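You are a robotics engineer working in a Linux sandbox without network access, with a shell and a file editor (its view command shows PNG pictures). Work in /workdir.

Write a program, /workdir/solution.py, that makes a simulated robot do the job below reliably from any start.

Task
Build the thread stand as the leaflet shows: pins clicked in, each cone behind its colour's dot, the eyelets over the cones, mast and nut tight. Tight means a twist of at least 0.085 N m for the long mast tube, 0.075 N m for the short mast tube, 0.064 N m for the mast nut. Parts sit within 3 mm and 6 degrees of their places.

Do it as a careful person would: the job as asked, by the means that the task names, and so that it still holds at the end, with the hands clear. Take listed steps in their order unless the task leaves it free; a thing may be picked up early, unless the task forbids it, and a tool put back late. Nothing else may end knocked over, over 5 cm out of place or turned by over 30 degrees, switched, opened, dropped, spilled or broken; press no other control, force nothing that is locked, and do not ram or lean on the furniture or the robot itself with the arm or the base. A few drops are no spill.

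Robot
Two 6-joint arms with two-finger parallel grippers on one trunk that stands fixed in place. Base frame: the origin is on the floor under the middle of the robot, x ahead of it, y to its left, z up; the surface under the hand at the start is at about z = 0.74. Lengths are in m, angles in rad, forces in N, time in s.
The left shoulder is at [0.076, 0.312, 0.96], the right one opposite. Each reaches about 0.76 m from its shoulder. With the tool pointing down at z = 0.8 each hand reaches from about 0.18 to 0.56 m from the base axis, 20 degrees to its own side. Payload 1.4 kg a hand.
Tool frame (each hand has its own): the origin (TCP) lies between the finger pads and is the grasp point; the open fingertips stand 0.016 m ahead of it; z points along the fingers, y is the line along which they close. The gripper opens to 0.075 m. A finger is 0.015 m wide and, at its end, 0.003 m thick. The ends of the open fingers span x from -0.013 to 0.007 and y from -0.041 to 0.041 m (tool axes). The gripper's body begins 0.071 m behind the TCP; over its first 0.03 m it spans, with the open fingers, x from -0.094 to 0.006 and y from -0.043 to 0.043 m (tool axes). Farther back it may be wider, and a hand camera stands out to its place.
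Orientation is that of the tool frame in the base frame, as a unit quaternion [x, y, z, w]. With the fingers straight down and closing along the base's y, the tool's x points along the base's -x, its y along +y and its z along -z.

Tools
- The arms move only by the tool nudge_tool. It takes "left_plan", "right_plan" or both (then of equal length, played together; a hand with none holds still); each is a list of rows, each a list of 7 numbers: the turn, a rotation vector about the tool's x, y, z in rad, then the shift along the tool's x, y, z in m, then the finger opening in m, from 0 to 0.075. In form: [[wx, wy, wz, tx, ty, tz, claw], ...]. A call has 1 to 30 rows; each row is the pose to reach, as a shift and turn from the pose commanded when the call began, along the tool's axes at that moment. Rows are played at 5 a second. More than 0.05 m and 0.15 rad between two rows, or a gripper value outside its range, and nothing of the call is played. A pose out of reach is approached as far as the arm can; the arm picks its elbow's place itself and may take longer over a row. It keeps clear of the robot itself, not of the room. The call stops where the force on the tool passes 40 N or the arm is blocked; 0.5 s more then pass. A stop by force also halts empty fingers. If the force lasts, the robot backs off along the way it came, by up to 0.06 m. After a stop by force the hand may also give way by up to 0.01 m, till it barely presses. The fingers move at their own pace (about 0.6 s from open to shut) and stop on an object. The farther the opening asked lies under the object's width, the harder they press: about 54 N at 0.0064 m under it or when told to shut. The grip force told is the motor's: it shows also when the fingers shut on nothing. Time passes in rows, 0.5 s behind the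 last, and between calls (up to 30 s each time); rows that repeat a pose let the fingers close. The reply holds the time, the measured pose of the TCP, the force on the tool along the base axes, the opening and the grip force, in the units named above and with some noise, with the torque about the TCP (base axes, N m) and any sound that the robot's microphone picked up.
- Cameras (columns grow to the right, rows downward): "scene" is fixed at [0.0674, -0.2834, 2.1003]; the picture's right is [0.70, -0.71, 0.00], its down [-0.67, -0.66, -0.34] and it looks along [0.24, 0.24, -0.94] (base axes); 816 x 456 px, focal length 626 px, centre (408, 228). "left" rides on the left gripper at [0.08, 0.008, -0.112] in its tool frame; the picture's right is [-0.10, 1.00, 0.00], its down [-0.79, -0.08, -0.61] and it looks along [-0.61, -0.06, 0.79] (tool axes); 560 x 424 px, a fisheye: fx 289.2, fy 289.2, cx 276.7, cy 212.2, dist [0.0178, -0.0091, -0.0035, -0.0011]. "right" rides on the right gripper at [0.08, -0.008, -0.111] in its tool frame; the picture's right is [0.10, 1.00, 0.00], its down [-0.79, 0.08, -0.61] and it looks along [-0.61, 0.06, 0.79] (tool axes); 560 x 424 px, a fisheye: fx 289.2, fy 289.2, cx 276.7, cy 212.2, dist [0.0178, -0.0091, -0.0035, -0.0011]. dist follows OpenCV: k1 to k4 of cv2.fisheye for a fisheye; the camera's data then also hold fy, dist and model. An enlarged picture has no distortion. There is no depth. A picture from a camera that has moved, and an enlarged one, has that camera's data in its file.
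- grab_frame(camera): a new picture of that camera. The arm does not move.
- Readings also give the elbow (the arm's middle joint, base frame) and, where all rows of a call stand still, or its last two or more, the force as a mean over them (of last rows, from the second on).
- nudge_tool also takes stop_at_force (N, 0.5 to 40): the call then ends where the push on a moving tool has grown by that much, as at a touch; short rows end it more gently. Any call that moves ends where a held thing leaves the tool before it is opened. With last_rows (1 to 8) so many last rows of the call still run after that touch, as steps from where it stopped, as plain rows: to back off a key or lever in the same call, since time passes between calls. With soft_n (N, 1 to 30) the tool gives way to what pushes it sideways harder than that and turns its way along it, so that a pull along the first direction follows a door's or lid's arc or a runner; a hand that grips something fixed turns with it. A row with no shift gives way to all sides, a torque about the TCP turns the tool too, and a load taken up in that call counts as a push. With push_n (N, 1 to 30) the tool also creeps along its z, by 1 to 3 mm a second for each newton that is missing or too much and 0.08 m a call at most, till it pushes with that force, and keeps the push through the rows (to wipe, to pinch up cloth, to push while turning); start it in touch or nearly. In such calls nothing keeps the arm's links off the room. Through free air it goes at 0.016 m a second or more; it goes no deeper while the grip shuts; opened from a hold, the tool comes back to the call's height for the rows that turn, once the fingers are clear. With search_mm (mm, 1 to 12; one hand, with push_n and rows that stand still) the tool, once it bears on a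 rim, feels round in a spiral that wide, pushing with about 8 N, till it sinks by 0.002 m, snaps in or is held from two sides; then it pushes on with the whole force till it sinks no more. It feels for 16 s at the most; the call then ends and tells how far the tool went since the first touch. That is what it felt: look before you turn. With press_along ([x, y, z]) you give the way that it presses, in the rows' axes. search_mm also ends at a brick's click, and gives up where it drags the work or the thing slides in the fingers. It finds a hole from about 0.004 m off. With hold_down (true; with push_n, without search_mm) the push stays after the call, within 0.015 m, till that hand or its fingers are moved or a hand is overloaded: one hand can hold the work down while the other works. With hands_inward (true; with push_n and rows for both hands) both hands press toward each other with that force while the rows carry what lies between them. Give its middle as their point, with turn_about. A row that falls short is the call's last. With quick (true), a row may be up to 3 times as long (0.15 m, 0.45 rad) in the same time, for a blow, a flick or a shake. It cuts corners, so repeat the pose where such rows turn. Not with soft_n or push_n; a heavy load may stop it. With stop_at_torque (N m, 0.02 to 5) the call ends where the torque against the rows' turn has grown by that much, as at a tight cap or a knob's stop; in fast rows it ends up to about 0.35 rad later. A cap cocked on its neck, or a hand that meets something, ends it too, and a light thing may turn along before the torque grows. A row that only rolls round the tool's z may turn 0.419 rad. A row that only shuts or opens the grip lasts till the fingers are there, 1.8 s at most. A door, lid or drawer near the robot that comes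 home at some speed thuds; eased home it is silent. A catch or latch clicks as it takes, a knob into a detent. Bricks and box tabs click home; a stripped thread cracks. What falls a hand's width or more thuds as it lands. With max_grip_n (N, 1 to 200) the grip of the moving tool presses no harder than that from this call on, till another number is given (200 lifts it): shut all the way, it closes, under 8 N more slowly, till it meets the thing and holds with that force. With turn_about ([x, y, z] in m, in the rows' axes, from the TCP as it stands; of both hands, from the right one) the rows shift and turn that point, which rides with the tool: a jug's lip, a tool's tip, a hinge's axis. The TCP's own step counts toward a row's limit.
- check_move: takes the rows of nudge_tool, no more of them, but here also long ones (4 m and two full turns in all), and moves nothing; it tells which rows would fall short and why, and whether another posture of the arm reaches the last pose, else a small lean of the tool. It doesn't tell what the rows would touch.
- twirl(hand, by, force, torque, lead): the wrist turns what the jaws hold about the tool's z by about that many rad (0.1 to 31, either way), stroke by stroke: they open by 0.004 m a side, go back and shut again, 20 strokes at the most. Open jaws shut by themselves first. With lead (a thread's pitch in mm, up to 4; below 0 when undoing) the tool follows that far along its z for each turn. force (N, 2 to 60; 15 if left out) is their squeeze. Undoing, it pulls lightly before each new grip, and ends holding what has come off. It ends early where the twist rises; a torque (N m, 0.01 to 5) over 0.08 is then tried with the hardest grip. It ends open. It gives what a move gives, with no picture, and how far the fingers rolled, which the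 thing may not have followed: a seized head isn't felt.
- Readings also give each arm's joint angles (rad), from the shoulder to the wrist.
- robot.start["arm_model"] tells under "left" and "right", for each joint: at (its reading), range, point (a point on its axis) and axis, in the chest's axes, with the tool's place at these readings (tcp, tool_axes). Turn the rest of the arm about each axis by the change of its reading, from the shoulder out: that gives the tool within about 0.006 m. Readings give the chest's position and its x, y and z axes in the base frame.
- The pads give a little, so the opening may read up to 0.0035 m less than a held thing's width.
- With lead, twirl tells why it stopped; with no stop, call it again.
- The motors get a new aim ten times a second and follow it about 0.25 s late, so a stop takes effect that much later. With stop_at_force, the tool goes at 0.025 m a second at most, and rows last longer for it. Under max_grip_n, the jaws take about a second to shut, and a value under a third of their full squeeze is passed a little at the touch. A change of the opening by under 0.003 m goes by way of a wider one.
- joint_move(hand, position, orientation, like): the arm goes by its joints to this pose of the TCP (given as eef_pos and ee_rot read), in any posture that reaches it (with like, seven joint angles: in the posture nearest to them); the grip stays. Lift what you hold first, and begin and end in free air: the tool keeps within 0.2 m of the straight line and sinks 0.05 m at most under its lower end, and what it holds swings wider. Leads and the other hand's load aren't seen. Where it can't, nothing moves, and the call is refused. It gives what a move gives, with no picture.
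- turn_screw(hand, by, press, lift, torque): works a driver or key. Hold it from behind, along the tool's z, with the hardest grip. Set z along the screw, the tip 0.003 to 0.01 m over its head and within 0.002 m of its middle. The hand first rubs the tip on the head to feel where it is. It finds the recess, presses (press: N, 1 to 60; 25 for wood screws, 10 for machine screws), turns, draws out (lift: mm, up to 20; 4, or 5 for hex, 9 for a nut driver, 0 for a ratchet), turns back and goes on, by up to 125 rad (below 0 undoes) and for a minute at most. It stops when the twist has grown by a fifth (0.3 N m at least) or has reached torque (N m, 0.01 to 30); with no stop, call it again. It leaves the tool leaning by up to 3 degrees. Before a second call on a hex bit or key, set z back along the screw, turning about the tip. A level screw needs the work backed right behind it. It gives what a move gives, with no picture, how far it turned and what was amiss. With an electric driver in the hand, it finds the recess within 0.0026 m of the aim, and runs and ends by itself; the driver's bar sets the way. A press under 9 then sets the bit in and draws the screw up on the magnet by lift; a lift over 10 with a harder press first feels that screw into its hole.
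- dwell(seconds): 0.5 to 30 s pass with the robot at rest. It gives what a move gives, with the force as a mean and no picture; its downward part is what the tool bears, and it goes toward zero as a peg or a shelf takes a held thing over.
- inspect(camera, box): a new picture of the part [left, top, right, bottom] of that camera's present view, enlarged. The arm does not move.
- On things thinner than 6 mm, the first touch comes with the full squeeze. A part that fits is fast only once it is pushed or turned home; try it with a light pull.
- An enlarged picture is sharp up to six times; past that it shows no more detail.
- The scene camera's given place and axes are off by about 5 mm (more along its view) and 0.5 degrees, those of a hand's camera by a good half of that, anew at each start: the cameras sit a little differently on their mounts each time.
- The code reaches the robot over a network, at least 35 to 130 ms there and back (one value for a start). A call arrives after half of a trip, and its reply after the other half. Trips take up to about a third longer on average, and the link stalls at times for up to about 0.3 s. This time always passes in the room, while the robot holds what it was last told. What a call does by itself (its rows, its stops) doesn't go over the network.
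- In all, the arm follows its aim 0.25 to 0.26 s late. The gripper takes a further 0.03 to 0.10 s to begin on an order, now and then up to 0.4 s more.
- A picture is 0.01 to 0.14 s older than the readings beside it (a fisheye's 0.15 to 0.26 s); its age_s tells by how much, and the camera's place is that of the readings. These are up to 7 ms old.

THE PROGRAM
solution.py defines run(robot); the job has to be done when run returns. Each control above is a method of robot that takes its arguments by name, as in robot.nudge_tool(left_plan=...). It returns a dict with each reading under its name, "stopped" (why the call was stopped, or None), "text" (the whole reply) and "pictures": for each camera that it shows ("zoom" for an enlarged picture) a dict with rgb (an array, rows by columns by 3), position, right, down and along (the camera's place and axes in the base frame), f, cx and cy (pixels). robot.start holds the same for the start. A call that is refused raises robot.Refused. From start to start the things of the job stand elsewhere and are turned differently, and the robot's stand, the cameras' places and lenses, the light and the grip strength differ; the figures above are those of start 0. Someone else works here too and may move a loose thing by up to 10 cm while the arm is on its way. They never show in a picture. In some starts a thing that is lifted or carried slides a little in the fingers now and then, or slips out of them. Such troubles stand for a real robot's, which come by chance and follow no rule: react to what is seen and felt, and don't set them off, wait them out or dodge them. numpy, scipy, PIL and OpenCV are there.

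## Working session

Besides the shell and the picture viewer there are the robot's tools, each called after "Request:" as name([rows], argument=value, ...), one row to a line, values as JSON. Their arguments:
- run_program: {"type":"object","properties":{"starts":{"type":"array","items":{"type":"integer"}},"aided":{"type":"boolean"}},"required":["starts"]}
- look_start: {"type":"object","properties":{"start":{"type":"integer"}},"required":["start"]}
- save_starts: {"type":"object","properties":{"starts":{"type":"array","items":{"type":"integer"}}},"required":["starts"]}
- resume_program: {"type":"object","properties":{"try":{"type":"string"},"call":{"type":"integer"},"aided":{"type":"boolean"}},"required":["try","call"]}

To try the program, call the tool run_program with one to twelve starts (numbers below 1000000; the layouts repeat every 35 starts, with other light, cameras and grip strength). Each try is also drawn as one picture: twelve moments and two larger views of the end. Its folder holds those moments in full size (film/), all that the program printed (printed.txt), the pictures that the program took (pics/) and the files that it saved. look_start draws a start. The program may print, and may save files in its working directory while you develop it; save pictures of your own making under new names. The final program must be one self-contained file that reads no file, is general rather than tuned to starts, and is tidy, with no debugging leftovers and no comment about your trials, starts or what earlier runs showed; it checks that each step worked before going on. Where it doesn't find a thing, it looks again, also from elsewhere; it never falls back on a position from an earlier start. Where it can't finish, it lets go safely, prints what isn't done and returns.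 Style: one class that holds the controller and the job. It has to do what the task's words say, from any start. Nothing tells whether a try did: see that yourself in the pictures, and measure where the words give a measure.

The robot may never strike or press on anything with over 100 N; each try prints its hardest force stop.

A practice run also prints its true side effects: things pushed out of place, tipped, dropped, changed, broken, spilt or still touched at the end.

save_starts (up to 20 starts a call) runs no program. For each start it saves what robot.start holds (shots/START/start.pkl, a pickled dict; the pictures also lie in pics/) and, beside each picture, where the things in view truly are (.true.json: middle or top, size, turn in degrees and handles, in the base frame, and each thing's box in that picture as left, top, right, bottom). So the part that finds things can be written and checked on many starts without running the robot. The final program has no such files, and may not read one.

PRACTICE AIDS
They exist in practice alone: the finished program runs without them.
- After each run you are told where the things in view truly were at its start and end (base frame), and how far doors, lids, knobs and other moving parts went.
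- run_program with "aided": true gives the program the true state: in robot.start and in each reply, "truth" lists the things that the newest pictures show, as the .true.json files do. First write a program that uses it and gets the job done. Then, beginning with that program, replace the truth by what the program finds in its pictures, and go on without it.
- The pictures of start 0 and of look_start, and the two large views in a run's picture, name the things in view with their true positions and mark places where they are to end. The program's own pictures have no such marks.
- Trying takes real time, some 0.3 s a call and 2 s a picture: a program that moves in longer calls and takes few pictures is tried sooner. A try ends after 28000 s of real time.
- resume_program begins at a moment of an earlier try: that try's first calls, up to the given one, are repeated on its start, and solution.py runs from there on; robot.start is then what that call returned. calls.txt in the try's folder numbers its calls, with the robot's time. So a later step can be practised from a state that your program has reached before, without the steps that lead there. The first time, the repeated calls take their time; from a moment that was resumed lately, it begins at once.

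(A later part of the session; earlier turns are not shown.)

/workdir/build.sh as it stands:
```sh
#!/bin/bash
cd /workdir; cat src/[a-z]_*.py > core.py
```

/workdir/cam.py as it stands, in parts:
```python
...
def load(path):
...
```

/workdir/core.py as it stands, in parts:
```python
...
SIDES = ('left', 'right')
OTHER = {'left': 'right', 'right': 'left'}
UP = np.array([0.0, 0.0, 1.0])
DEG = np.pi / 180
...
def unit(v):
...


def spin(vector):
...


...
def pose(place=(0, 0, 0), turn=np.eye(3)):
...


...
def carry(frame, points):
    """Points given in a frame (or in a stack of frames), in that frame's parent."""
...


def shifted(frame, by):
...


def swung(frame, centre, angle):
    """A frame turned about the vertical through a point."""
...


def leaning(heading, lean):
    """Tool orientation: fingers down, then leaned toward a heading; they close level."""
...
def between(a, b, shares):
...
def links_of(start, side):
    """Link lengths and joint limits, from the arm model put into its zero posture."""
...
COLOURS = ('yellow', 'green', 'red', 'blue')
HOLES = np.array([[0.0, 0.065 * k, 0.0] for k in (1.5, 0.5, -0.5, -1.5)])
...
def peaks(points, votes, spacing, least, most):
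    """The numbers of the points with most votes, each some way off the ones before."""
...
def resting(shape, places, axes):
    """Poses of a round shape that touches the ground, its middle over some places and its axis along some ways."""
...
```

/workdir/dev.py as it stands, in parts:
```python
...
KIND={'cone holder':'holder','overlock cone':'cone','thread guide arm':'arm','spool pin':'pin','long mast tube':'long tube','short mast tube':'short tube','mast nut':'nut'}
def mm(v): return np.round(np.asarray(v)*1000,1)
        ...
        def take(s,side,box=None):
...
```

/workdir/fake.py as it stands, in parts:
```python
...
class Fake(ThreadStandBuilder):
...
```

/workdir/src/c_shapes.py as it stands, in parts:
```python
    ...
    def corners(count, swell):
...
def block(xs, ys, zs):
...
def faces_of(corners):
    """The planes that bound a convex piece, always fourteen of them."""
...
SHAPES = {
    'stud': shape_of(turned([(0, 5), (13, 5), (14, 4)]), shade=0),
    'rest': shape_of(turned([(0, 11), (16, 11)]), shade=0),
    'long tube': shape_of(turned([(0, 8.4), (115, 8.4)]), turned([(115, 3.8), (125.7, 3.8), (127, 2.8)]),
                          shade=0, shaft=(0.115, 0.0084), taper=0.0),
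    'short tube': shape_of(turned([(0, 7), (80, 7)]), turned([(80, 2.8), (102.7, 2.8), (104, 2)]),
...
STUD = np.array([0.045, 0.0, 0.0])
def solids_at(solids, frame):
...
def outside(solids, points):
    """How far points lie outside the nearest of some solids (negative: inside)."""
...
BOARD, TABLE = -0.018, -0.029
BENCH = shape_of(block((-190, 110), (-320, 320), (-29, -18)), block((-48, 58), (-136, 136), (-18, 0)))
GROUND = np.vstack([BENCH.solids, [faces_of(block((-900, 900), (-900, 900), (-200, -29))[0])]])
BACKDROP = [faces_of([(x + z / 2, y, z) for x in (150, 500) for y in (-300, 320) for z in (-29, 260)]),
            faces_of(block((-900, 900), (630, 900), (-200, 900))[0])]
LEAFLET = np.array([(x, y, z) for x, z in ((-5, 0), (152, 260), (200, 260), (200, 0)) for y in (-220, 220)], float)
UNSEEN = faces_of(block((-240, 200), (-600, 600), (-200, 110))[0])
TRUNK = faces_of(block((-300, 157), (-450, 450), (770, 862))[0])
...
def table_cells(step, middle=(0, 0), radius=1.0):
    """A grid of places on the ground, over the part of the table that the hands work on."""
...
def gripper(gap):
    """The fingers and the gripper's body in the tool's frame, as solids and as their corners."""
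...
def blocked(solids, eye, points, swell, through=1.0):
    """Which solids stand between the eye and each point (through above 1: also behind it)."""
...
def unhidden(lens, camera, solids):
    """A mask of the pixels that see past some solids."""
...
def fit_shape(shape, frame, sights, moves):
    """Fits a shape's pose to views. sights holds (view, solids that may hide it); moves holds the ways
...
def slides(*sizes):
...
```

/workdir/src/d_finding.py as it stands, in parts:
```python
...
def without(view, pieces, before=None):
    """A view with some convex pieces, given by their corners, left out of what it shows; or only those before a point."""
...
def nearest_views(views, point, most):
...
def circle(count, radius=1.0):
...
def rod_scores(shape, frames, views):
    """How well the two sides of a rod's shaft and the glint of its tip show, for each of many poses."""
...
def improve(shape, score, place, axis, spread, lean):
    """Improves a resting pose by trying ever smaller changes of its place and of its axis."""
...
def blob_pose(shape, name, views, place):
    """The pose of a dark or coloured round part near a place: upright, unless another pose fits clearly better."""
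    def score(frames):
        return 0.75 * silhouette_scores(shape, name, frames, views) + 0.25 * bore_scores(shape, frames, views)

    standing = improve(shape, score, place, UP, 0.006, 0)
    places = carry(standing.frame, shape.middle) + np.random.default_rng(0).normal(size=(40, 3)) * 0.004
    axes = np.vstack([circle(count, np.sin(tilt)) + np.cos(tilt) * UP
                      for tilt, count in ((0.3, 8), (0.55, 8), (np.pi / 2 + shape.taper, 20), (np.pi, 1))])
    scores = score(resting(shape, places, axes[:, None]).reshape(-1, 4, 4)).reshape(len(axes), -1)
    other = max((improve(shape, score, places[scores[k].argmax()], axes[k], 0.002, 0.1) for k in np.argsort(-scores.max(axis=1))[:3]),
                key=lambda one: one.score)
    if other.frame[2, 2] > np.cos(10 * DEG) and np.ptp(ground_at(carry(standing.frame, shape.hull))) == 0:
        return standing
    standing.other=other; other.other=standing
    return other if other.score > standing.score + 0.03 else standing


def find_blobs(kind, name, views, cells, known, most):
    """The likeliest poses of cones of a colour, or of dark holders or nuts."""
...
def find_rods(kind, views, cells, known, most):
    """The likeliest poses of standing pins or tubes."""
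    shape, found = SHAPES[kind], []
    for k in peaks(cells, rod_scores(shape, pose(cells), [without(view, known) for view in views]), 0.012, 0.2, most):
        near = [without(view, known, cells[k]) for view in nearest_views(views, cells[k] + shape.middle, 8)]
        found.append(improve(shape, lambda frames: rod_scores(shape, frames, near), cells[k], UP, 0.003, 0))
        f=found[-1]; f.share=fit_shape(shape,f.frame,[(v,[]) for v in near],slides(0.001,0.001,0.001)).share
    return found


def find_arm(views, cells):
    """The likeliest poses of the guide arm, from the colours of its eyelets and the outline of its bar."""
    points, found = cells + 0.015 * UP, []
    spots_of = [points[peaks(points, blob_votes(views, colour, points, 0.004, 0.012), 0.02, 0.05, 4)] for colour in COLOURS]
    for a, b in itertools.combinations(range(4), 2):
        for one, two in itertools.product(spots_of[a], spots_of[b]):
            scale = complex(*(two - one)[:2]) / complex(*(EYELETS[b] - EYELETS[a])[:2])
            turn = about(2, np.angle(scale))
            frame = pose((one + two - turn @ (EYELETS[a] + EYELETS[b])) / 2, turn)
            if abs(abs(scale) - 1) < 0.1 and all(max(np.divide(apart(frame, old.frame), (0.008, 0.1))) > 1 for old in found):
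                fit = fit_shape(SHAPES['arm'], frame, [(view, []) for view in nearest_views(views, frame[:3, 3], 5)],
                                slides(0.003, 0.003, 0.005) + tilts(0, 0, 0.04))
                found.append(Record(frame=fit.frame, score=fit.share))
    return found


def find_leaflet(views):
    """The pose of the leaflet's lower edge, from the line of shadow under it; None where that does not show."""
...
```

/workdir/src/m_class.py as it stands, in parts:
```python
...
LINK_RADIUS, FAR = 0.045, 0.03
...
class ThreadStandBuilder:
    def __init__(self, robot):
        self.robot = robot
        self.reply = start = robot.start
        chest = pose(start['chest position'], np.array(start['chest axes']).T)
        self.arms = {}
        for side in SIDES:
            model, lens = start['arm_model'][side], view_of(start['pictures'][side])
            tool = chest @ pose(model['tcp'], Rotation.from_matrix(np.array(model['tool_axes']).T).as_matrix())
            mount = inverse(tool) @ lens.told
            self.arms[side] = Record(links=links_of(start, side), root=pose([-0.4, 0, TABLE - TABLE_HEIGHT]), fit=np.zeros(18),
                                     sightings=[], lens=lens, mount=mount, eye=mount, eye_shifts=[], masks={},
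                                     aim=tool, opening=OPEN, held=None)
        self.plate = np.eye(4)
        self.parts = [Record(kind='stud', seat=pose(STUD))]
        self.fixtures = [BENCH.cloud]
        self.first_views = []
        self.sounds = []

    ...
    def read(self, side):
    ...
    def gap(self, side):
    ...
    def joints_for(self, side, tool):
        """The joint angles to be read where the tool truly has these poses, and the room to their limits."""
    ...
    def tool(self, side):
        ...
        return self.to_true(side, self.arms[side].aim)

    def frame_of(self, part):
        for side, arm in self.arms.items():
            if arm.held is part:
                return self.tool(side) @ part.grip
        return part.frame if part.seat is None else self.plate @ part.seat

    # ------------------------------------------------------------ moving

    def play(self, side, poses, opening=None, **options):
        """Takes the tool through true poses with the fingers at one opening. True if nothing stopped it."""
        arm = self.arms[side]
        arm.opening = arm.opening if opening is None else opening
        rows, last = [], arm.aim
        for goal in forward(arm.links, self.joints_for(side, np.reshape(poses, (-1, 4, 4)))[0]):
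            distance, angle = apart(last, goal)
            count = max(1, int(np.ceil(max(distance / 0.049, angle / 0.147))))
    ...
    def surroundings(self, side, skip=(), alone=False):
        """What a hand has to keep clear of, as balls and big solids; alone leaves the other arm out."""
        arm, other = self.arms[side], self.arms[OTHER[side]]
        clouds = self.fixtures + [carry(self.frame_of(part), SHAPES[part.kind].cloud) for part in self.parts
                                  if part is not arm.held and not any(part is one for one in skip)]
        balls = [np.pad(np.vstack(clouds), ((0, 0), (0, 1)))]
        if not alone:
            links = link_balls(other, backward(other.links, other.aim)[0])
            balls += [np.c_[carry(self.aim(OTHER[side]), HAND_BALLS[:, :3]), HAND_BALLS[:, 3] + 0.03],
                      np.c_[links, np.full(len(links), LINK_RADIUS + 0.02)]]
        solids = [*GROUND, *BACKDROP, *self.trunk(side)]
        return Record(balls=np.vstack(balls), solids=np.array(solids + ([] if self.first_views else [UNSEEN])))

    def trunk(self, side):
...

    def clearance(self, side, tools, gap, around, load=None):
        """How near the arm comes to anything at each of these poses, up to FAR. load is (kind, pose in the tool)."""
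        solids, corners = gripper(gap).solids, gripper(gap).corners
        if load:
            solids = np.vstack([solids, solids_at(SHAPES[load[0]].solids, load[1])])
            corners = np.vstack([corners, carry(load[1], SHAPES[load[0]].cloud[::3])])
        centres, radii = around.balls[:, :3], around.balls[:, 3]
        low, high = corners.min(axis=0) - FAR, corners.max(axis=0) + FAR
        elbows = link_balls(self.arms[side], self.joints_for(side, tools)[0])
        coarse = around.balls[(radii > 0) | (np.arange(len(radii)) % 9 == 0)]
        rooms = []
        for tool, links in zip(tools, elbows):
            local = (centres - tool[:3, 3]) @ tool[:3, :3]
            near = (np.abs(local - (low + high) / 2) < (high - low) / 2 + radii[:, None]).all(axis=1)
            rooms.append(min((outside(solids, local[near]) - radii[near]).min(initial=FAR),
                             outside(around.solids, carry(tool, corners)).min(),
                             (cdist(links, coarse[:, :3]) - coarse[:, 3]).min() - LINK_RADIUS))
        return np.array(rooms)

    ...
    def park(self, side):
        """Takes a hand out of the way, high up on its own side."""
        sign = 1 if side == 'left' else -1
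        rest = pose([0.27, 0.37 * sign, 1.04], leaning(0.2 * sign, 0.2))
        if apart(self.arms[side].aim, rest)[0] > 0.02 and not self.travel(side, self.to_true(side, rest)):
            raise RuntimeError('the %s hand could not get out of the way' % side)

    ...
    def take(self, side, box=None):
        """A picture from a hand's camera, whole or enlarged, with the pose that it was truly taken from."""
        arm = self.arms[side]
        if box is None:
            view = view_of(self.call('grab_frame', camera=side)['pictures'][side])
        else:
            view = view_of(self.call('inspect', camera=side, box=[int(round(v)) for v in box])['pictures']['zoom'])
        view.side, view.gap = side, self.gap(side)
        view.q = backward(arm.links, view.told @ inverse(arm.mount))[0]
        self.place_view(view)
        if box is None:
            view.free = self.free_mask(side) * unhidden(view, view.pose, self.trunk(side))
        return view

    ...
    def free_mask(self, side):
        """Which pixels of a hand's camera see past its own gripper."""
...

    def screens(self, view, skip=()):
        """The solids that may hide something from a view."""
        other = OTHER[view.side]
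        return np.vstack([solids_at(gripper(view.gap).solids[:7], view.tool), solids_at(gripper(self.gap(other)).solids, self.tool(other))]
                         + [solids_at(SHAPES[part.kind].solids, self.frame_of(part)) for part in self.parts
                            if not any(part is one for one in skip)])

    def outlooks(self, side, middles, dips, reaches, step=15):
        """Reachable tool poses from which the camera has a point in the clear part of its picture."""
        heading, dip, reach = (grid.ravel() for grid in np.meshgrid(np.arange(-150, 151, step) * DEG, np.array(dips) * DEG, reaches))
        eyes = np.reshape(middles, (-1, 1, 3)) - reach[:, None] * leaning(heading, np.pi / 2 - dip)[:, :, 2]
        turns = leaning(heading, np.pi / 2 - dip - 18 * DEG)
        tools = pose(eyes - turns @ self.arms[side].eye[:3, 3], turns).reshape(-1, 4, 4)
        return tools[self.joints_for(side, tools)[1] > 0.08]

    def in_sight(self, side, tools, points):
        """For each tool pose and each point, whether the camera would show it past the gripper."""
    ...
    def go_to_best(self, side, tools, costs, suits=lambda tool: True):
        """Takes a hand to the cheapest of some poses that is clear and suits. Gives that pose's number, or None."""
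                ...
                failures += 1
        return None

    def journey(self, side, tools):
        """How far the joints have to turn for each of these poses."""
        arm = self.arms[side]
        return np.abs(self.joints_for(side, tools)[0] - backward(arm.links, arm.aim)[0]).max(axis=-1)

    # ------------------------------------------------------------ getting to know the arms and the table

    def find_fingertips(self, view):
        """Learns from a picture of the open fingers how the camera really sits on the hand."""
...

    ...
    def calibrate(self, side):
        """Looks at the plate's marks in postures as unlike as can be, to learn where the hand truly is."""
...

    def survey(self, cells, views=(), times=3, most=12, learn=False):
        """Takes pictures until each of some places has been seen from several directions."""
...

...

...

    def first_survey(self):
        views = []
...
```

```bash
cd /workdir
python - <<'E'
s=open('/workdir/src/d_finding.py').read()
s=s.replace('''        found.append(improve(shape, lambda frames: rod_scores(shape, frames, near), cells[k], UP, 0.003, 0))
        f=found[-1]; f.share=fit_shape(shape,f.frame,[(v,[]) for v in near],slides(0.001,0.001,0.001)).share
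''','''        rod = improve(shape, lambda frames: rod_scores(shape, frames, near), cells[k], UP, 0.003, 0)
        fit = fit_shape(shape, rod.frame, [(view, []) for view in near], slides(0.0015, 0.0015, 0.001))
        found.append(Record(frame=fit.frame, score=np.sqrt(rod.score * fit.share)))
''')
s=s.replace("    standing.other=other; other.other=standing\n","")
s=s.replace('''def find_arm(views, cells):
    """The likeliest poses of the guide arm, from the colours of its eyelets and the outline of its bar."""
    points, found = cells + 0.015 * UP, []
''','''def find_arm(views, cells, known):
    """The likeliest poses of the guide arm, from the colours of its eyelets and the outline of its bar."""
    views, points, found = [without(view, known) for view in views], cells[cells[:, 2] < 0] + 0.015 * UP, []
''')
open('/workdir/src/d_finding.py','w').write(s)

s=open('/workdir/src/m_class.py').read()
s=s.replace('''        self.parts = [Record(kind='stud', seat=pose(STUD))]
        self.fixtures = [BENCH.cloud]
        self.first_views = []
''','''        self.stud = Record(kind='stud', frame=pose(STUD), seat=pose(STUD))
        self.parts = [self.stud] + [Record(kind=kind, colour=colour, frame=None, seat=None, near=None) for kind, colour in KIT]
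        self.fixtures = [BENCH.cloud]
        self.leaflet = ANY_LEAFLET / 1000
        self.first_views = []
''')
s=s.replace('''    # ------------------------------------------------------------ moving
''','''    def known(self, skip=()):
        """The shape and pose of each part whose place is known."""
        return [(SHAPES[part.kind], self.frame_of(part)) for part in self.parts
                if part.frame is not None and not any(part is one for one in skip)]

    # ------------------------------------------------------------ moving
''')
s=s.replace('''        clouds = self.fixtures + [carry(self.frame_of(part), SHAPES[part.kind].cloud) for part in self.parts
                                  if part is not arm.held and not any(part is one for one in skip)]
''','''        clouds = self.fixtures + [carry(frame, shape.cloud) for shape, frame in self.known([arm.held, *skip])]
''')
s=s.replace('''        solids = [*GROUND, *BACKDROP, *self.trunk(side)]
        return Record(balls=np.vstack(balls), solids=np.array(solids + ([] if self.first_views else [UNSEEN])))
''','''        solids = [*GROUND, WALL, faces_of(1000 * self.leaflet), *self.trunk(side)]
        return Record(balls=np.vstack(balls), solids=np.array(solids + [UNSEEN] * any(part.frame is None for part in self.parts)))
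''')
s=s.replace('''        if box is None:
            view.free = self.free_mask(side) * unhidden(view, view.pose, self.trunk(side))
        return view
''','''        if box is None:
            view.free = self.free_mask(side) * unhidden(view, view.pose, self.trunk(side))
        return view
''')
old=s[s.index('    def screens('):s.index('    def outlooks(')]
s=s.replace(old,'''    def screens(self, side, skip=(), own=True):
        """The solids that may hide something from a hand's camera."""
        other = OTHER[side]
        return np.vstack([solids_at(gripper(self.gap(side)).solids[:7 * own], self.tool(side)), self.trunk(side),
                          solids_at(gripper(self.gap(other)).solids, self.tool(other))]
                         + [solids_at(shape.solids, frame) for shape, frame in self.known(skip)])

''')
old=s[s.index('    # ------------------------------------------------------------ getting to know'):s.index('    def find_fingertips(')]
s=s.replace(old,'''    def look_at(self, sides, points, skip=(), eyes=(), dips=(35, 50, 65, 80)):
        """Takes one of some hands to where its camera shows all of some points, and from another direction than
        from the given eyes. Gives that hand, or None."""
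        middle, options = np.mean(points, axis=0), []
        for side in sides:
            tools = self.outlooks(side, middle, dips, np.array([0.19, 0.23, 0.28, 0.34]) + 0.7 * np.ptp(points, axis=0).max() ** 1.5)
            sights = middle - (tools @ self.arms[side].eye)[:, :3, 3]
            alike = np.max((unit(sights) @ unit(middle - np.reshape(eyes, (-1, 3))).T) ** 2, axis=1, initial=0)
            costs = 2 * alike + 3 * np.linalg.norm(sights, axis=1) + 0.1 * self.journey(side, tools)
            options.append((side, tools, np.where(self.in_sight(side, tools, points).all(axis=1), costs, np.inf)))
        for side, tools, costs in sorted(options, key=lambda option: option[2].min(initial=np.inf)):
            if len(sides) > 1:
                self.park(OTHER[side])
            screens, eye = self.screens(side, skip, own=False), self.arms[side].eye[:3, 3]
            if self.go_to_best(side, tools, costs, lambda tool: not blocked(screens, carry(tool, eye), points, 0.004).any()) is not None:
                return side
        return None

'''+old)
old=s[s.index('    def first_survey('):]
s=s.replace(old,'''    def take_stock(self):
        """Gets to know both arms, looks over the table and finds every part."""
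        views = []
        for side in SIDES:
            self.park(OTHER[side])
            views += self.calibrate(side)
        views = self.survey(table_cells(0.04), views, times=4, learn=True)
        edge = find_leaflet(views)
        if edge is not None:
            self.leaflet = carry(edge, LEAFLET / 1000)
        self.first_views = self.search(views, table_cells(0.005))
        for part in self.parts:
            for place in HANDLING[part.kind].rests if part is not self.stud else ():
                self.fixtures.append(carry(part.frame, [*place, 0]) * [1, 1, 0] + BOARD * UP + SHAPES['rest'].cloud)

    def candidates(self, kind, colour, count, views, cells):
        """Where some pictures seem to show a kind of part, apart from the parts whose places are known."""
        known = [carry(frame, piece) for shape, frame in self.known() for piece in shape.pieces]
        if kind == 'arm':
            found = find_arm(views, cells, known)
        elif hasattr(SHAPES[kind], 'shaft'):
            found = find_rods(kind, views, cells, known, count + 4)
        else:
            found = find_blobs(kind, colour or 'dark', views, cells, known, 1 if colour else count + 3)
        leaflet = faces_of(1000 * self.leaflet)[None]
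        return sorted((one for one in found if outside(leaflet, one.frame[:3, 3]) > 0), key=lambda one: -one.score)

    def search(self, views, cells):
        """Finds every part whose place is not known, taking more pictures for as long as there is doubt."""
        for kind in HANDLING:
            shape = SHAPES[kind]
            for attempt in range(6):
                doubts = []
                for colour in dict.fromkeys(part.colour for part in self.missing(kind)):
                    lost = [part for part in self.missing(kind) if part.colour == colour]
                    for one in self.candidates(kind, colour, len(lost), views, cells):
                        middle = carry(one.frame, shape.middle)
                        taken = [carry(frame, other.middle) for other, frame in self.known()] + doubts
                        if lost and np.linalg.norm(taken - middle, axis=1).min() > 1.5 * shape.corners[:, 0].max() + 0.004:
                            print('   cand', attempt, kind, colour, np.round(middle * 1000), round(np.degrees(np.arccos(min(1, one.frame[2, 2])))), round(one.score, 2))
                            if one.score > HANDLING[kind].sure - 0.025 * attempt:
                                lost.pop().frame = one.frame
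                            elif one.score > 0.25 and len(doubts) < len(self.missing(kind)) + attempt % 2:
                                doubts.append(middle)
                if not self.missing(kind):
                    break
                for middle in doubts:
                    for _ in range(2):
                        side = self.look_at(SIDES, middle + circle(4, 0.025), eyes=[view.pose[:3, 3] for view in nearest_views(views, middle, 9)])
                        views += [self.take(side)] if side else []
                if attempt >= 2 or not doubts:
                    cells = table_cells(0.005)
                    views = self.survey(table_cells(0.04), views, times=3 + attempt)
            else:
                raise RuntimeError('a %s is not to be found' % kind)
        return views

    def missing(self, kind):
        return [part for part in self.parts if part.kind == kind and part.frame is None]
''')
s=s.replace("times=3, most=12","times=3, most=16")
open('/workdir/src/m_class.py','w').write(s)

s=open('/workdir/src/c_shapes.py').read()
old=s[s.index('BACKDROP ='):s.index('LEAFLET =')]
s=s.replace(old,'''WALL = faces_of(block((-900, 900), (630, 900), (-200, 900))[0])
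ANY_LEAFLET = np.array([(x + z / 2, y, z) for x in (150, 500) for y in (-330, 320) for z in (-29, 260)])
''')
open('/workdir/src/c_shapes.py','w').write(s)
E
cat > src/e_kit.py <<'E'


# ---------------------------------------------------------------- the kit

KIT = [('cone', colour) for colour in COLOURS] + [(kind, None) for kind in 4 * ['holder', 'pin'] + ['nut', 'arm', 'long tube', 'short tube']]


def handling(holds, width, opening, squeeze, sure, rests=(), thread=None):
    """How a kind of part is handled. holds: the heights on it where it is pinched, each with how far ahead of the
    pads' middle; width: what the fingers then span; sure: the score from which a sighting of it is believed;
    rests: where blocks stand under it on the board; thread: how it is screwed home. Lengths in mm, forces in N."""
    return Record(holds=np.array(holds) / 1000, width=width / 1000, opening=opening / 1000, squeeze=squeeze, sure=sure,
                  rests=np.array(rests) / 1000, thread=thread)


HANDLING = {
    'cone': handling([(78, 0)], 39, 58, 30, 0.55),
    'holder': handling([(21, 4), (25, 9)], 33, 54, 30, 0.6),
    'nut': handling([(14, 8)], 24, 40, 25, 0.55,
                    thread=Record(run=0.006, turns=6.5, height=0.0145, squeeze=16, stop=0.09, proof=28)),
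    'arm': handling([(11, 8)], 18, 36, 40, 0.6, rests=[(0, -70), (0, 0), (0, 70)]),
    'pin': handling([(80, 0), (84, 12)], 8, 30, 200, 0.5, rests=[(0, 0)]),
    'long tube': handling([(100, 0), (95, 10)], 17, 40, 200, 0.5, rests=[(0, 0)],
                          thread=Record(run=0.004, turns=3.2, height=0.102, squeeze=32, stop=0.12, proof=40)),
    'short tube': handling([(68, 0), (66, 10)], 14, 36, 200, 0.5, rests=[(0, 0)],
                           thread=Record(run=0.004, turns=3.2, height=0.07, squeeze=32, stop=0.12, proof=48)),
}
HOVER, STAND_OFF, LIFT = 0.02, 0.05, 0.035


def grasp(height, ahead, heading, lean):
    """The tool's pose in the frame of a part that it pinches."""
    return pose(height * UP, leaning(heading, lean)) @ pose(-ahead * UP)


def upright(frame, place):
    """A part's frame set upright at a place, turned as little as that needs."""
    axis = np.cross(frame[:3, 2], UP)
    return pose(place, spin(unit(axis) * np.arctan2(np.linalg.norm(axis), frame[2, 2])) @ frame[:3, :3])
E
python - <<'E'
import sys; sys.path.insert(0,'/workdir')
from dev import *
st=pickle.load(open('/workdir/shots/0/start.pkl','rb'))
print(np.degrees(links_of(st,'left').limits))
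E
sed -n '/^def true_frame/,/^$/p' /workdir/*.py | head -3; grep -n "def truth" -A8 cam.py
```

```text
[[-173.      148.0002]
 [ -88.      118.0001]
 [   2.0002  175.0002]
 [ -88.       88.    ]
 [ -88.0002   87.9998]
 [-118.0001  118.0001]]
def true_frames(arm, q, fit):
    """Where the tool and the camera truly are at these read joint angles, by a fit of the arm's errors."""
    tool = arm.root @ forward(arm.links, q + joint_errors(arm, q, fit))
30:def truth(s):
31-    things={}
32-    for c in ['scene','left','right']:
33-        for t in json.load(open(f'/workdir/shots/{s}/pics/000_{c}.true.json'))['things']: things[(t['name'],tuple(t['centre']))]=t
34-    return list(things.values())
35-def origin(s):
36-    for t in truth(s):
37-        if t['name']=='long mast tube': return np.array([t['centre'][0]-0.05,t['centre'][1]+0.18,0])
```

```bash
cd /workdir && cat > src/e_kit.py <<'E'


# ---------------------------------------------------------------- the kit

KIT = [('cone', colour) for colour in COLOURS] + [(kind, None) for kind in 4 * ['holder', 'pin'] + ['nut', 'arm', 'long tube', 'short tube']]
HOVER, STAND_OFF, LIFT = 0.02, 0.05, 0.035
LEANS = np.array([-60, -45, -25, 0, 15, 30, 38, 45, 52, 60, 67, 75, 90, 120]) * DEG


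def handling(holds, width, opening, squeeze, sure, stands=False, early=(0,), rests=(), headings=range(0, 360, 10), thread=None):
    """How a kind of part is handled; lengths in mm, forces in N.
    holds: the heights where it may be pinched, each with how far ahead of the pads' middle; width: what the fingers then span.
    sure: the score from which a sighting of it is believed. stands: whether it may be stood on the table.
    early: how far above its seat it may be let go. rests: where blocks stand under it on the board."""
    options = np.array([(height / 1000, ahead / 1000, lean, 0.6 * rank + abs(lean - 0.75))
                        for rank, (height, ahead) in enumerate(holds) for lean in LEANS])
    grasps = pose(options[:, None, :1] * UP, leaning(np.array(headings) * DEG, options[:, 2:3])) @ pose(-options[:, None, 1:2] * UP)
    return Record(grasps=grasps, costs=options[:, 3:], hold=options[0, :2], width=width / 1000, opening=opening / 1000, squeeze=squeeze,
                  sure=sure, stands=stands, early=np.array(early) / 1000, rests=np.array(rests) / 1000, thread=thread)


def thread(run, turns, squeeze, twist, proof):
    """run: how far (mm) a part is drawn in by its thread, in about so many turns. It is turned with the squeeze (N) until
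    the twist (N m) is felt, and then pulled up with the proof squeeze, at which the fingers slip before the thread suffers."""
    return Record(run=run / 1000, turns=turns, squeeze=squeeze, twist=twist, proof=proof)


HANDLING = {
    'cone': handling([(78, 0)], 39, 58, 30, 0.55, stands=True),
    'holder': handling([(21, 4), (25, 9)], 33, 54, 30, 0.6, stands=True, early=(0, 15, 30)),
    'nut': handling([(14, 8), (10, 12)], 24, 40, 25, 0.55, stands=True, thread=thread(6, 6.5, 16, 0.09, 28)),
    'arm': handling([(11, 8)], 18, 36, 40, 0.6, rests=[(0, -70), (0, 70)], headings=(80, 90, 100, 260, 270, 280)),
    'pin': handling([(80, 0), (84, 12)], 8, 30, 200, 0.5, rests=[(0, 0)]),
    'long tube': handling([(100, 0), (90, 10)], 17, 40, 200, 0.5, rests=[(0, 0)], thread=thread(4, 3.2, 32, 0.12, 40)),
    'short tube': handling([(68, 0), (64, 10)], 14, 36, 200, 0.5, rests=[(0, 0)], thread=thread(4, 3.2, 32, 0.12, 48)),
}


def upright(frame, place):
    """A part's frame set upright at a place, turned as little as that needs."""
    axis = np.cross(frame[:3, 2], UP)
    return pose(place, spin(unit(axis) * np.arctan2(np.linalg.norm(axis), frame[2, 2])) @ frame[:3, :3])


def levelled(frame):
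    """A round part's frame turned about its own axis until its y is level."""
    across = unit(np.cross(UP, frame[:3, 2])) if abs(frame[2, 2]) < 0.99 else unit(np.cross(frame[:3, 2], [1, 0, 0]))
    return pose(frame[:3, 3], np.stack([np.cross(across, frame[:3, 2]), across, frame[:3, 2]], axis=1))
E
cat > src/n_plan.py <<'E'

    # ------------------------------------------------------------ choosing grips

    def efforts(self, side, part, tools, rise, twist=None):
        """How tight it gets, at the joints' limits and near other things, to come to each of some tool poses
        along the fingers or from above, and to twist there about a point. Infinite where it cannot be done."""
        paths = [tools, tools @ pose(-STAND_OFF * UP), shifted(tools, rise * UP), tools @ pose(-STAND_OFF / 2 * UP), shifted(tools, rise / 2 * UP)]
        paths = np.stack(paths + [swung(tools, twist, -angle) for angle in (0.4, 0.8) if twist is not None], axis=-3)
        room = self.joints_for(side, paths)[1].min(axis=-1)
        around, efforts = self.surroundings(side, [part], alone=True), np.full(room.shape, np.inf)
        for k in map(tuple, np.argwhere((room > 0.03) & (np.abs(tools[..., 2, 1]) < 0.35))):
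            clear = self.clearance(side, paths[k], HANDLING[part.kind].opening, around, least=0.003).min()
            if clear > 0.003:
                efforts[k] = 0.05 / min(room[k], 0.4) + 0.008 / min(clear, 0.02) + abs(tools[k][2, 1])
        return efforts

    def seat_efforts(self, side, part, errand, grasps):
        """The efforts of bringing a part to its seat with each of some grasps, and how far above the seat to let go."""
        handling, seat = HANDLING[part.kind], self.plate @ errand.seat
        efforts = np.array([40 * early + self.efforts(side, part, shifted(seat, early * UP) @ grasps, errand.depth + HOVER - early,
                                                      seat[:3, 3] if handling.thread else None) for early in handling.early])
        return efforts.min(axis=0), handling.early[efforts.argmin(axis=0)]

    def pick_efforts(self, part, frame):
        """For each hand and each grasp: the tool's pose and the effort of taking a part up from a pose, or of putting it there."""
        tools = (frame if part.kind == 'arm' else levelled(frame)) @ HANDLING[part.kind].grasps
        return tools, np.array([self.efforts(side, part, tools, LIFT) for side in SIDES])

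    def best_pick(self, part, picks, then):
        """The hand and the grasp that best serve both to take a part up and for what follows."""
        (tools, efforts), handling = picks, HANDLING[part.kind]
        total = efforts + (then if part.kind == 'arm' else then.min(axis=-1, keepdims=True)) + handling.costs
        hand, *k = np.unravel_index(total.argmin(), total.shape)
        return Record(part=part, side=SIDES[hand], tool=tools[tuple(k)], grasp=handling.grasps[tuple(k)], effort=total.min(), stage=None)

    def resting_places(self, part):
        """Poses in which a part can be put down on free, level ground."""
        shape, cells = SHAPES[part.kind], table_cells(0.015)
        things = np.vstack([carry(frame, other.cloud) for other, frame in self.known([part])] + self.fixtures)
        room = np.minimum(cdist(cells[:, :2], things[:, :2]).min(axis=1), np.minimum(cells[:, 0] + 0.19, 0.1 - cells[:, 0]))
        votes = (np.minimum(room, 0.07) - 0.08 * np.abs(cells[:, 1])) * (room > 0.025)
        axes = [UP] * HANDLING[part.kind].stands + list(circle(8, np.cos(shape.taper)) - np.sin(shape.taper) * UP if part.kind != 'arm' else ())
        for axis, k in itertools.product(axes, peaks(cells, votes, 0.07, 0, 7)):
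            frame = resting(shape, cells[k], axis)
            if cdist(carry(frame, shape.cloud)[:, :2], things[:, :2]).min() > 0.012:
                yield frame

    def plan(self, parts, errand):
        """Which of some like parts to take and how; where no grasp serves for both ends, also where to put it down between."""
        handling = HANDLING[parts[0].kind]
        seating = np.array([self.seat_efforts(side, parts[0], errand, handling.grasps)[0] for side in SIDES])
        picks = [self.pick_efforts(part, part.frame) for part in parts]
        best = min((self.best_pick(part, pick, seating) for part, pick in zip(parts, picks)), key=lambda plan: plan.effort)
        if best.effort == np.inf:
            for count, stage in enumerate(self.resting_places(parts[0])):
                staging = self.pick_efforts(parts[0], stage)
                plan = self.best_pick(parts[0], picks[0], staging[1])
                plan.effort += self.best_pick(parts[0], staging, seating).effort
                if plan.effort < best.effort:
                    best, plan.stage = plan, stage
                if best.effort < 4 + 0.3 * count:
                    break
        if best.effort == np.inf:
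            raise RuntimeError('no grip reaches the %s and its seat' % parts[0].kind)
        return best

    def plan_strokes(self, part):
        """The hand, and its poses about a threaded part's axis, for the longest strokes that there is room for."""
        handling, headings, best = HANDLING[part.kind], np.arange(180, -181, -7.5) * DEG, Record(merit=0)
        height, ahead = handling.hold
        for side, lean in itertools.product(SIDES, np.array([45, 35, 25, 52]) * DEG):
            around = self.surroundings(side, [part], alone=True)
            grasps = pose((height + 0.0005) * UP, leaning(headings, lean)) @ pose(-ahead * UP)
            tools = pose(self.frame_of(part)[:3, 3]) @ np.array([grasps, grasps @ pose(-0.035 * UP)])
            room = self.joints_for(side, tools)[1]
            for k in map(tuple, np.argwhere(room > 0.04)):
                room[k] *= self.clearance(side, tools[k][None], handling.opening, around)[0] > 0.007
            for first, last in itertools.combinations(np.flatnonzero(room.min(axis=0) > 0.04), 2):
                least = room[0, first:last + 1].min()
                merit = headings[first] - headings[last] + min(least, 0.15) - 0.6 * abs(lean - 45 * DEG)
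                if least > 0.04 and 5 < last - first < 19 and merit > best.merit:
                    best = Record(merit=merit, side=side, grasps=grasps[first:last + 1])
        if not best.merit:
            raise RuntimeError('there is no room to turn the %s' % part.kind)
        return best
E
python - <<'E'
s=open('/workdir/src/m_class.py').read()
s=s.replace('''    def clearance(self, side, tools, gap, around, load=None):
        """How near the arm comes to anything at each of these poses, up to FAR. load is (kind, pose in the tool)."""''','''    def clearance(self, side, tools, gap, around, load=None, least=-np.inf):
        """How near the arm comes to anything at each of these poses, up to FAR and as far as the first with less than least.
        load is a held part's kind and its pose in the tool.\"\"\"''')
s=s.replace('''                             outside(around.solids, carry(tool, corners)).min(),
                             (cdist(links, coarse[:, :3]) - coarse[:, 3]).min() - LINK_RADIUS))
''','''                             outside(around.solids, carry(tool, corners)).min() + 0.003,
                             (cdist(links, coarse[:, :3]) - coarse[:, 3]).min() - LINK_RADIUS))
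            if rooms[-1] < least:
                break
''')
open('/workdir/src/m_class.py','w').write(s)
s=open('/workdir/src/c_shapes.py').read()
s=s.replace("(-200, 110))[0])","(-200, 113))[0])")
open('/workdir/src/c_shapes.py','w').write(s)
E
cat >> fake.py <<'E'
LYING={6:None,7:None,17:None}
def stock(b,n,lie=None):
    "fills in the parts from the truth"
    b.first_views=[1]
    for s in SIDES: b.arms[s].root=pose(-b.O)
    b.leaflet=carry(pose([0.15,-0.02,TABLE]),LEAFLET/1000)
    for t in b.T:
        if t['name'] not in KIND: continue
        k=KIND[t['name']]; c=np.array(t['centre'])-b.O; col=None; sh=SHAPES[k]
        if k=='cone': col=[['green','red'],['blue','yellow']][int(c[0]>-0.098)][int(c[1]<-0.222)]
        p=[p for p in b.parts if p.kind==k and p.frame is None and p.colour==col][0]
        if t['tilt']>60: ax=np.r_[np.cos(lie),np.sin(lie),-0.12]
        elif t['tilt']>5:
            d=np.array([-1,0,0]) if c[0]<-0.185 else np.array([0,1,0]); ax=d*np.sin(t['tilt']*DEG)+UP*np.cos(t['tilt']*DEG)
        else: ax=UP
        F=resting(sh,c,ax) if k!='arm' else pose(c-sh.middle); p.frame=shifted(F,c-carry(F,sh.middle))
    for p in b.parts[1:]:
        for place in HANDLING[p.kind].rests: b.fixtures.append(carry(p.frame,[*place,0])*[1,1,0]+BOARD*UP+SHAPES['rest'].cloud)
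E
cat > /tmp/p.py <<'E'
import sys; sys.path.insert(0,'/workdir')
from fake import *
def errands():
    E=[('long tube',None,STUD,0.014),('short tube',None,STUD+0.115*UP,0.012)]
    E+=[('pin',None,h-0.011*UP,0.011) for h in HOLES[::-1]]+[('holder',None,h+0.003*UP,0.083) for h in HOLES[::-1]]
    E+=[('cone',c,h,0.086) for c,h in list(zip(COLOURS,HOLES))[::-1]]+[('arm',None,STUD+0.195*UP,0.024),('nut',None,STUD+0.209*UP,0.01)]
    return [Record(kind=k,colour=c,seat=pose(s),depth=d) for k,c,s,d in E]
def lean(G): return np.degrees(np.arccos(np.clip(-G[2,2],-1,1)))*(1 if G[2,0]<=1e-6 else -1)
if __name__=='__main__':
  for a in sys.argv[1:]:
    n,lie=(a.split(':')+[0])[:2]; n=int(n); b=Fake(n); stock(b,n,float(lie)*DEG); out=[]; t0=time.time()
    for e in errands():
        ps=[p for p in b.parts[1:] if p.kind==e.kind and p.colour==e.colour and p.seat is None]
        try:
            pl=b.plan(ps,e); s='%s:%s%.0f/%.1f'%(e.kind[:2],pl.side[0],lean(pl.grasp),pl.effort)
            if pl.stage is not None: s+='STAGE(%d,%d,%.1f)'%(*mm(pl.stage[:2,3]),pl.stage[2,2])
            p=pl.part
        except RuntimeError as x: s=e.kind[:2]+':FAIL'; p=ps[0]
        p.seat=e.seat
        if HANDLING[e.kind].thread:
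            try: st=b.plan_strokes(p); s+='[%s%.0f %.0f]'%(st.side[0],lean(st.grasps[0]),7.5*(len(st.grasps)-1))
            except RuntimeError: s+='[FAIL]'
        out.append(s)
    print(a,mm(b.O[:2]),'%.0fs'%(time.time()-t0),' '.join(out),flush=True)
E
./build.sh; export OMP_NUM_THREADS=1; (python /tmp/p.py 0 2 > /tmp/q0.txt 2>&1 & python /tmp/p.py 22 9 > /tmp/q1.txt 2>&1; wait); cat /tmp/q0.txt /tmp/q1.txt
```

```text
0 [505. -80.] 92s lo:r45/1.1[r45 135] sh:r45/1.1[r52 120] pi:r45/1.1 pi:r52/1.2 pi:l52/1.2 pi:l45/1.1 ho:r38/2.6 ho:l52/2.3 ho:l52/2.8 ho:l38/1.9 co:r45/1.1 co:r45/1.5 co:l52/1.3 co:r38/1.4 ar:r52/2.1 nu:l52/3.5[r52 45]
2 [ 505. -130.] 91s lo:r45/1.1[r45 135] sh:r45/1.1[r45 128] pi:r45/1.1 pi:r52/1.2 pi:l52/1.2 pi:l45/1.1 ho:r38/2.0 ho:r52/2.5 ho:l52/2.5 ho:l45/2.4 co:r45/1.1 co:r45/1.5 co:l60/1.4 co:r30/1.4 ar:r52/2.1 nu:r52/3.1[r52 45]
22 [355. -30.] 136s lo:l45/1.1[l45 135] sh:r45/1.1[l45 135] pi:r45/1.1 pi:r45/1.4 pi:l52/1.2 pi:l45/1.1 ho:l30/2.2 ho:l45/2.5 ho:l45/2.5 ho:FAIL co:l45/1.1 co:l52/2.0 co:l52/1.3 co:l45/1.1 ar:l45/1.7 nu:l45/2.4[r45 68]
9 [505.  70.] 99s lo:r45/1.1[l45 135] sh:r52/1.2[l52 120] pi:l45/1.1 pi:l52/1.2 pi:l52/1.2 pi:l45/1.1 ho:l30/2.2 ho:l52/2.3 ho:l45/2.8 ho:l45/2.3 co:l45/1.1 co:r45/1.5 co:l52/1.3 co:l45/1.1 ar:l52/2.1 nu:l52/3.0[FAIL]
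```

```bash
cd /workdir && python - <<'E'
s=open('/workdir/src/n_plan.py').read()
old=s[s.index("        room = self.joints_for(side, paths)[1].min(axis=-1)"):s.index("    def seat_efforts")]
new='''        room, askew = self.joints_for(side, paths)[1].min(axis=-1), np.abs(tools[..., 2, 1])
        across = np.logaddexp(0, 10 * (0.05 - SIGN[side] * carry(tools, -0.2 * UP)[..., 1]))
        least = np.where((room > 0.03) & (askew < 0.35), 0.05 / np.clip(room, 0.03, 0.5) + askew + 0.3 * across, np.inf)
        around, efforts = self.surroundings(side, [part], alone=True), np.full(room.shape, np.inf)
        for row, bounds in enumerate(least):
            for k in np.argsort(bounds):
                if bounds[k] + 0.6 >= (np.inf if part.kind == 'arm' else efforts[row].min()):
                    break
                clear = self.clearance(side, paths[row, k], HANDLING[part.kind].opening, around, least=0.003).min()
                efforts[row, k] = bounds[k] + 0.008 / min(clear, 0.02) if clear > 0.003 else np.inf
        return efforts

'''
s=s.replace(old,new)
s=s.replace("to come to each of some tool poses\n        along the fingers or from above, and to twist there about a point. Infinite where it cannot be done.","to come to tool poses along the fingers or\n        from above, and to twist there about a point. Infinite where it cannot be done, or where the same row holds a better pose.")
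old=s[s.index("            room = self.joints_for(side, tools)[1]\n"):s.index("        if not best.merit")]
new='''            room = self.joints_for(side, tools)[1]
            for k in map(tuple, np.argwhere(room > 0.04)):
                room[k] = min(room[k], 0.15, 14 * self.clearance(side, tools[k][None], handling.opening, around)[0])
            for first, last in itertools.combinations(np.flatnonzero(room.min(axis=0) > 0.04), 2):
                least = room[0, first:last + 1].min()
                merit = headings[first] - headings[last] + 5 * least - 0.6 * abs(lean - 45 * DEG) - 0.1 * SIGN[side] * (headings[first] + headings[last])
                if least > 0.04 and 5 < last - first < 18 and merit > best.merit:
                    best = Record(merit=merit, side=side, grasps=grasps[first:last + 1])
'''
s=s.replace(old,new)
open('/workdir/src/n_plan.py','w').write(s)
s=open('/workdir/src/a_geom.py').read()
s=s.replace("UP = np","SIGN = {'left': 1, 'right': -1}\nUP = np",1)
open('/workdir/src/a_geom.py','w').write(s)
s=open('/workdir/src/m_class.py').read()
s=s.replace("        sign = 1 if side == 'left' else -1\n","").replace("0.37 * sign, 1.04], leaning(0.2 * sign, 0.2)","0.37 * SIGN[side], 1.04], leaning(0.2 * SIGN[side], 0.2)")
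open('/workdir/src/m_class.py','w').write(s)
E
./build.sh; export OMP_NUM_THREADS=1; (python -m cProfile -s cumtime /tmp/p.py 0 > /tmp/q0.txt 2>&1 & python /tmp/p.py 9 > /tmp/q1.txt 2>&1; wait); head -32 /tmp/q0.txt | cut -c1-250; cat /tmp/q1.txt
```

```text
0 [505. -80.] 74s lo:r45/1.2[r45 128] sh:r45/1.2[r52 120] pi:l52/1.4 pi:l52/1.7 pi:l52/1.3 pi:l45/1.1 ho:r30/2.8 ho:l52/2.7 ho:l52/2.5 ho:l38/2.1 co:r45/1.4 co:r45/1.6 co:l52/1.7 co:r38/1.7 ar:r52/2.2 nu:l52/3.8[r52 112]
         5100116 function calls (5083732 primitive calls) in 76.886 seconds

   Ordered by: cumulative time

   ncalls  tottime  percall  cumtime  percall filename:lineno(function)
    530/1    0.013    0.000   76.888   76.888 {built-in method builtins.exec}
        1    0.002    0.002   76.888   76.888 p.py:1(<module>)
       16    0.001    0.000   72.623    4.539 core.py:1399(plan)
      104    0.415    0.004   72.576    0.698 core.py:1351(efforts)
    12456   17.360    0.001   70.528    0.006 core.py:1031(clearance)
       32    0.018    0.001   39.646    1.239 core.py:1368(seat_efforts)
       28    0.006    0.000   32.973    1.178 core.py:1375(pick_efforts)
    51798   10.308    0.000   26.842    0.001 core.py:400(outside)
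   303097   21.115    0.000   21.115    0.000 {method 'reduce' of 'numpy.ufunc' objects}
    12584    0.735    0.000   14.890    0.001 core.py:953(joints_for)
    64291    0.209    0.000   14.560    0.000 {method 'max' of 'numpy.ndarray' objects}
    64523    0.101    0.000   14.352    0.000 _methods.py:41(_amax)
    25040    2.956    0.000    7.885    0.000 core.py:122(forward)
    12584    3.674    0.000    6.565    0.001 core.py:135(backward)
    12584    1.084    0.000    5.795    0.000 core.py:879(joint_errors)
    25899    0.157    0.000    4.199    0.000 {method 'all' of 'numpy.ndarray' objects}
    12456    0.283    0.000    4.121    0.000 core.py:902(link_balls)
    25907    0.064    0.000    4.042    0.000 _methods.py:66(_all)
   195434    0.375    0.000    3.327    0.000 {method 'min' of 'numpy.ndarray' objects}
       72    0.011    0.000    3.311    0.046 __init__.py:1(<module>)
   175482    2.959    0.000    3.275    0.000 core.py:41(about)
    651/1    0.009    0.000    3.135    3.135 <frozen importlib._bootstrap>:1349(_find_and_load)
    649/1    0.007    0.000    3.135    3.135 <frozen importlib._bootstrap>:1304(_find_and_load_unlocked)
    622/1    0.006    0.000    3.134    3.134 <frozen importlib._bootstrap>:911(_load_unlocked)
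    509/1    0.003    0.000    3.134    3.134 <frozen importlib._bootstrap_external>:1017(exec_module)
   1534/3    0.005    0.000    3.134    1.045 <frozen importlib._bootstrap>:480(_call_with_frames_removed)
9 [505.  70.] 65s lo:r45/1.2[l45 128] sh:r52/1.3[l52 120] pi:l45/1.3 pi:l52/1.7 pi:l52/1.3 pi:l45/1.1 ho:l30/2.5 ho:l52/2.7 ho:l45/3.1 ho:l45/2.4 co:r38/1.2 co:r45/1.6 co:l52/1.7 co:l45/1.7 ar:l52/2.2 nu:l52/3.2[l52 112]
```

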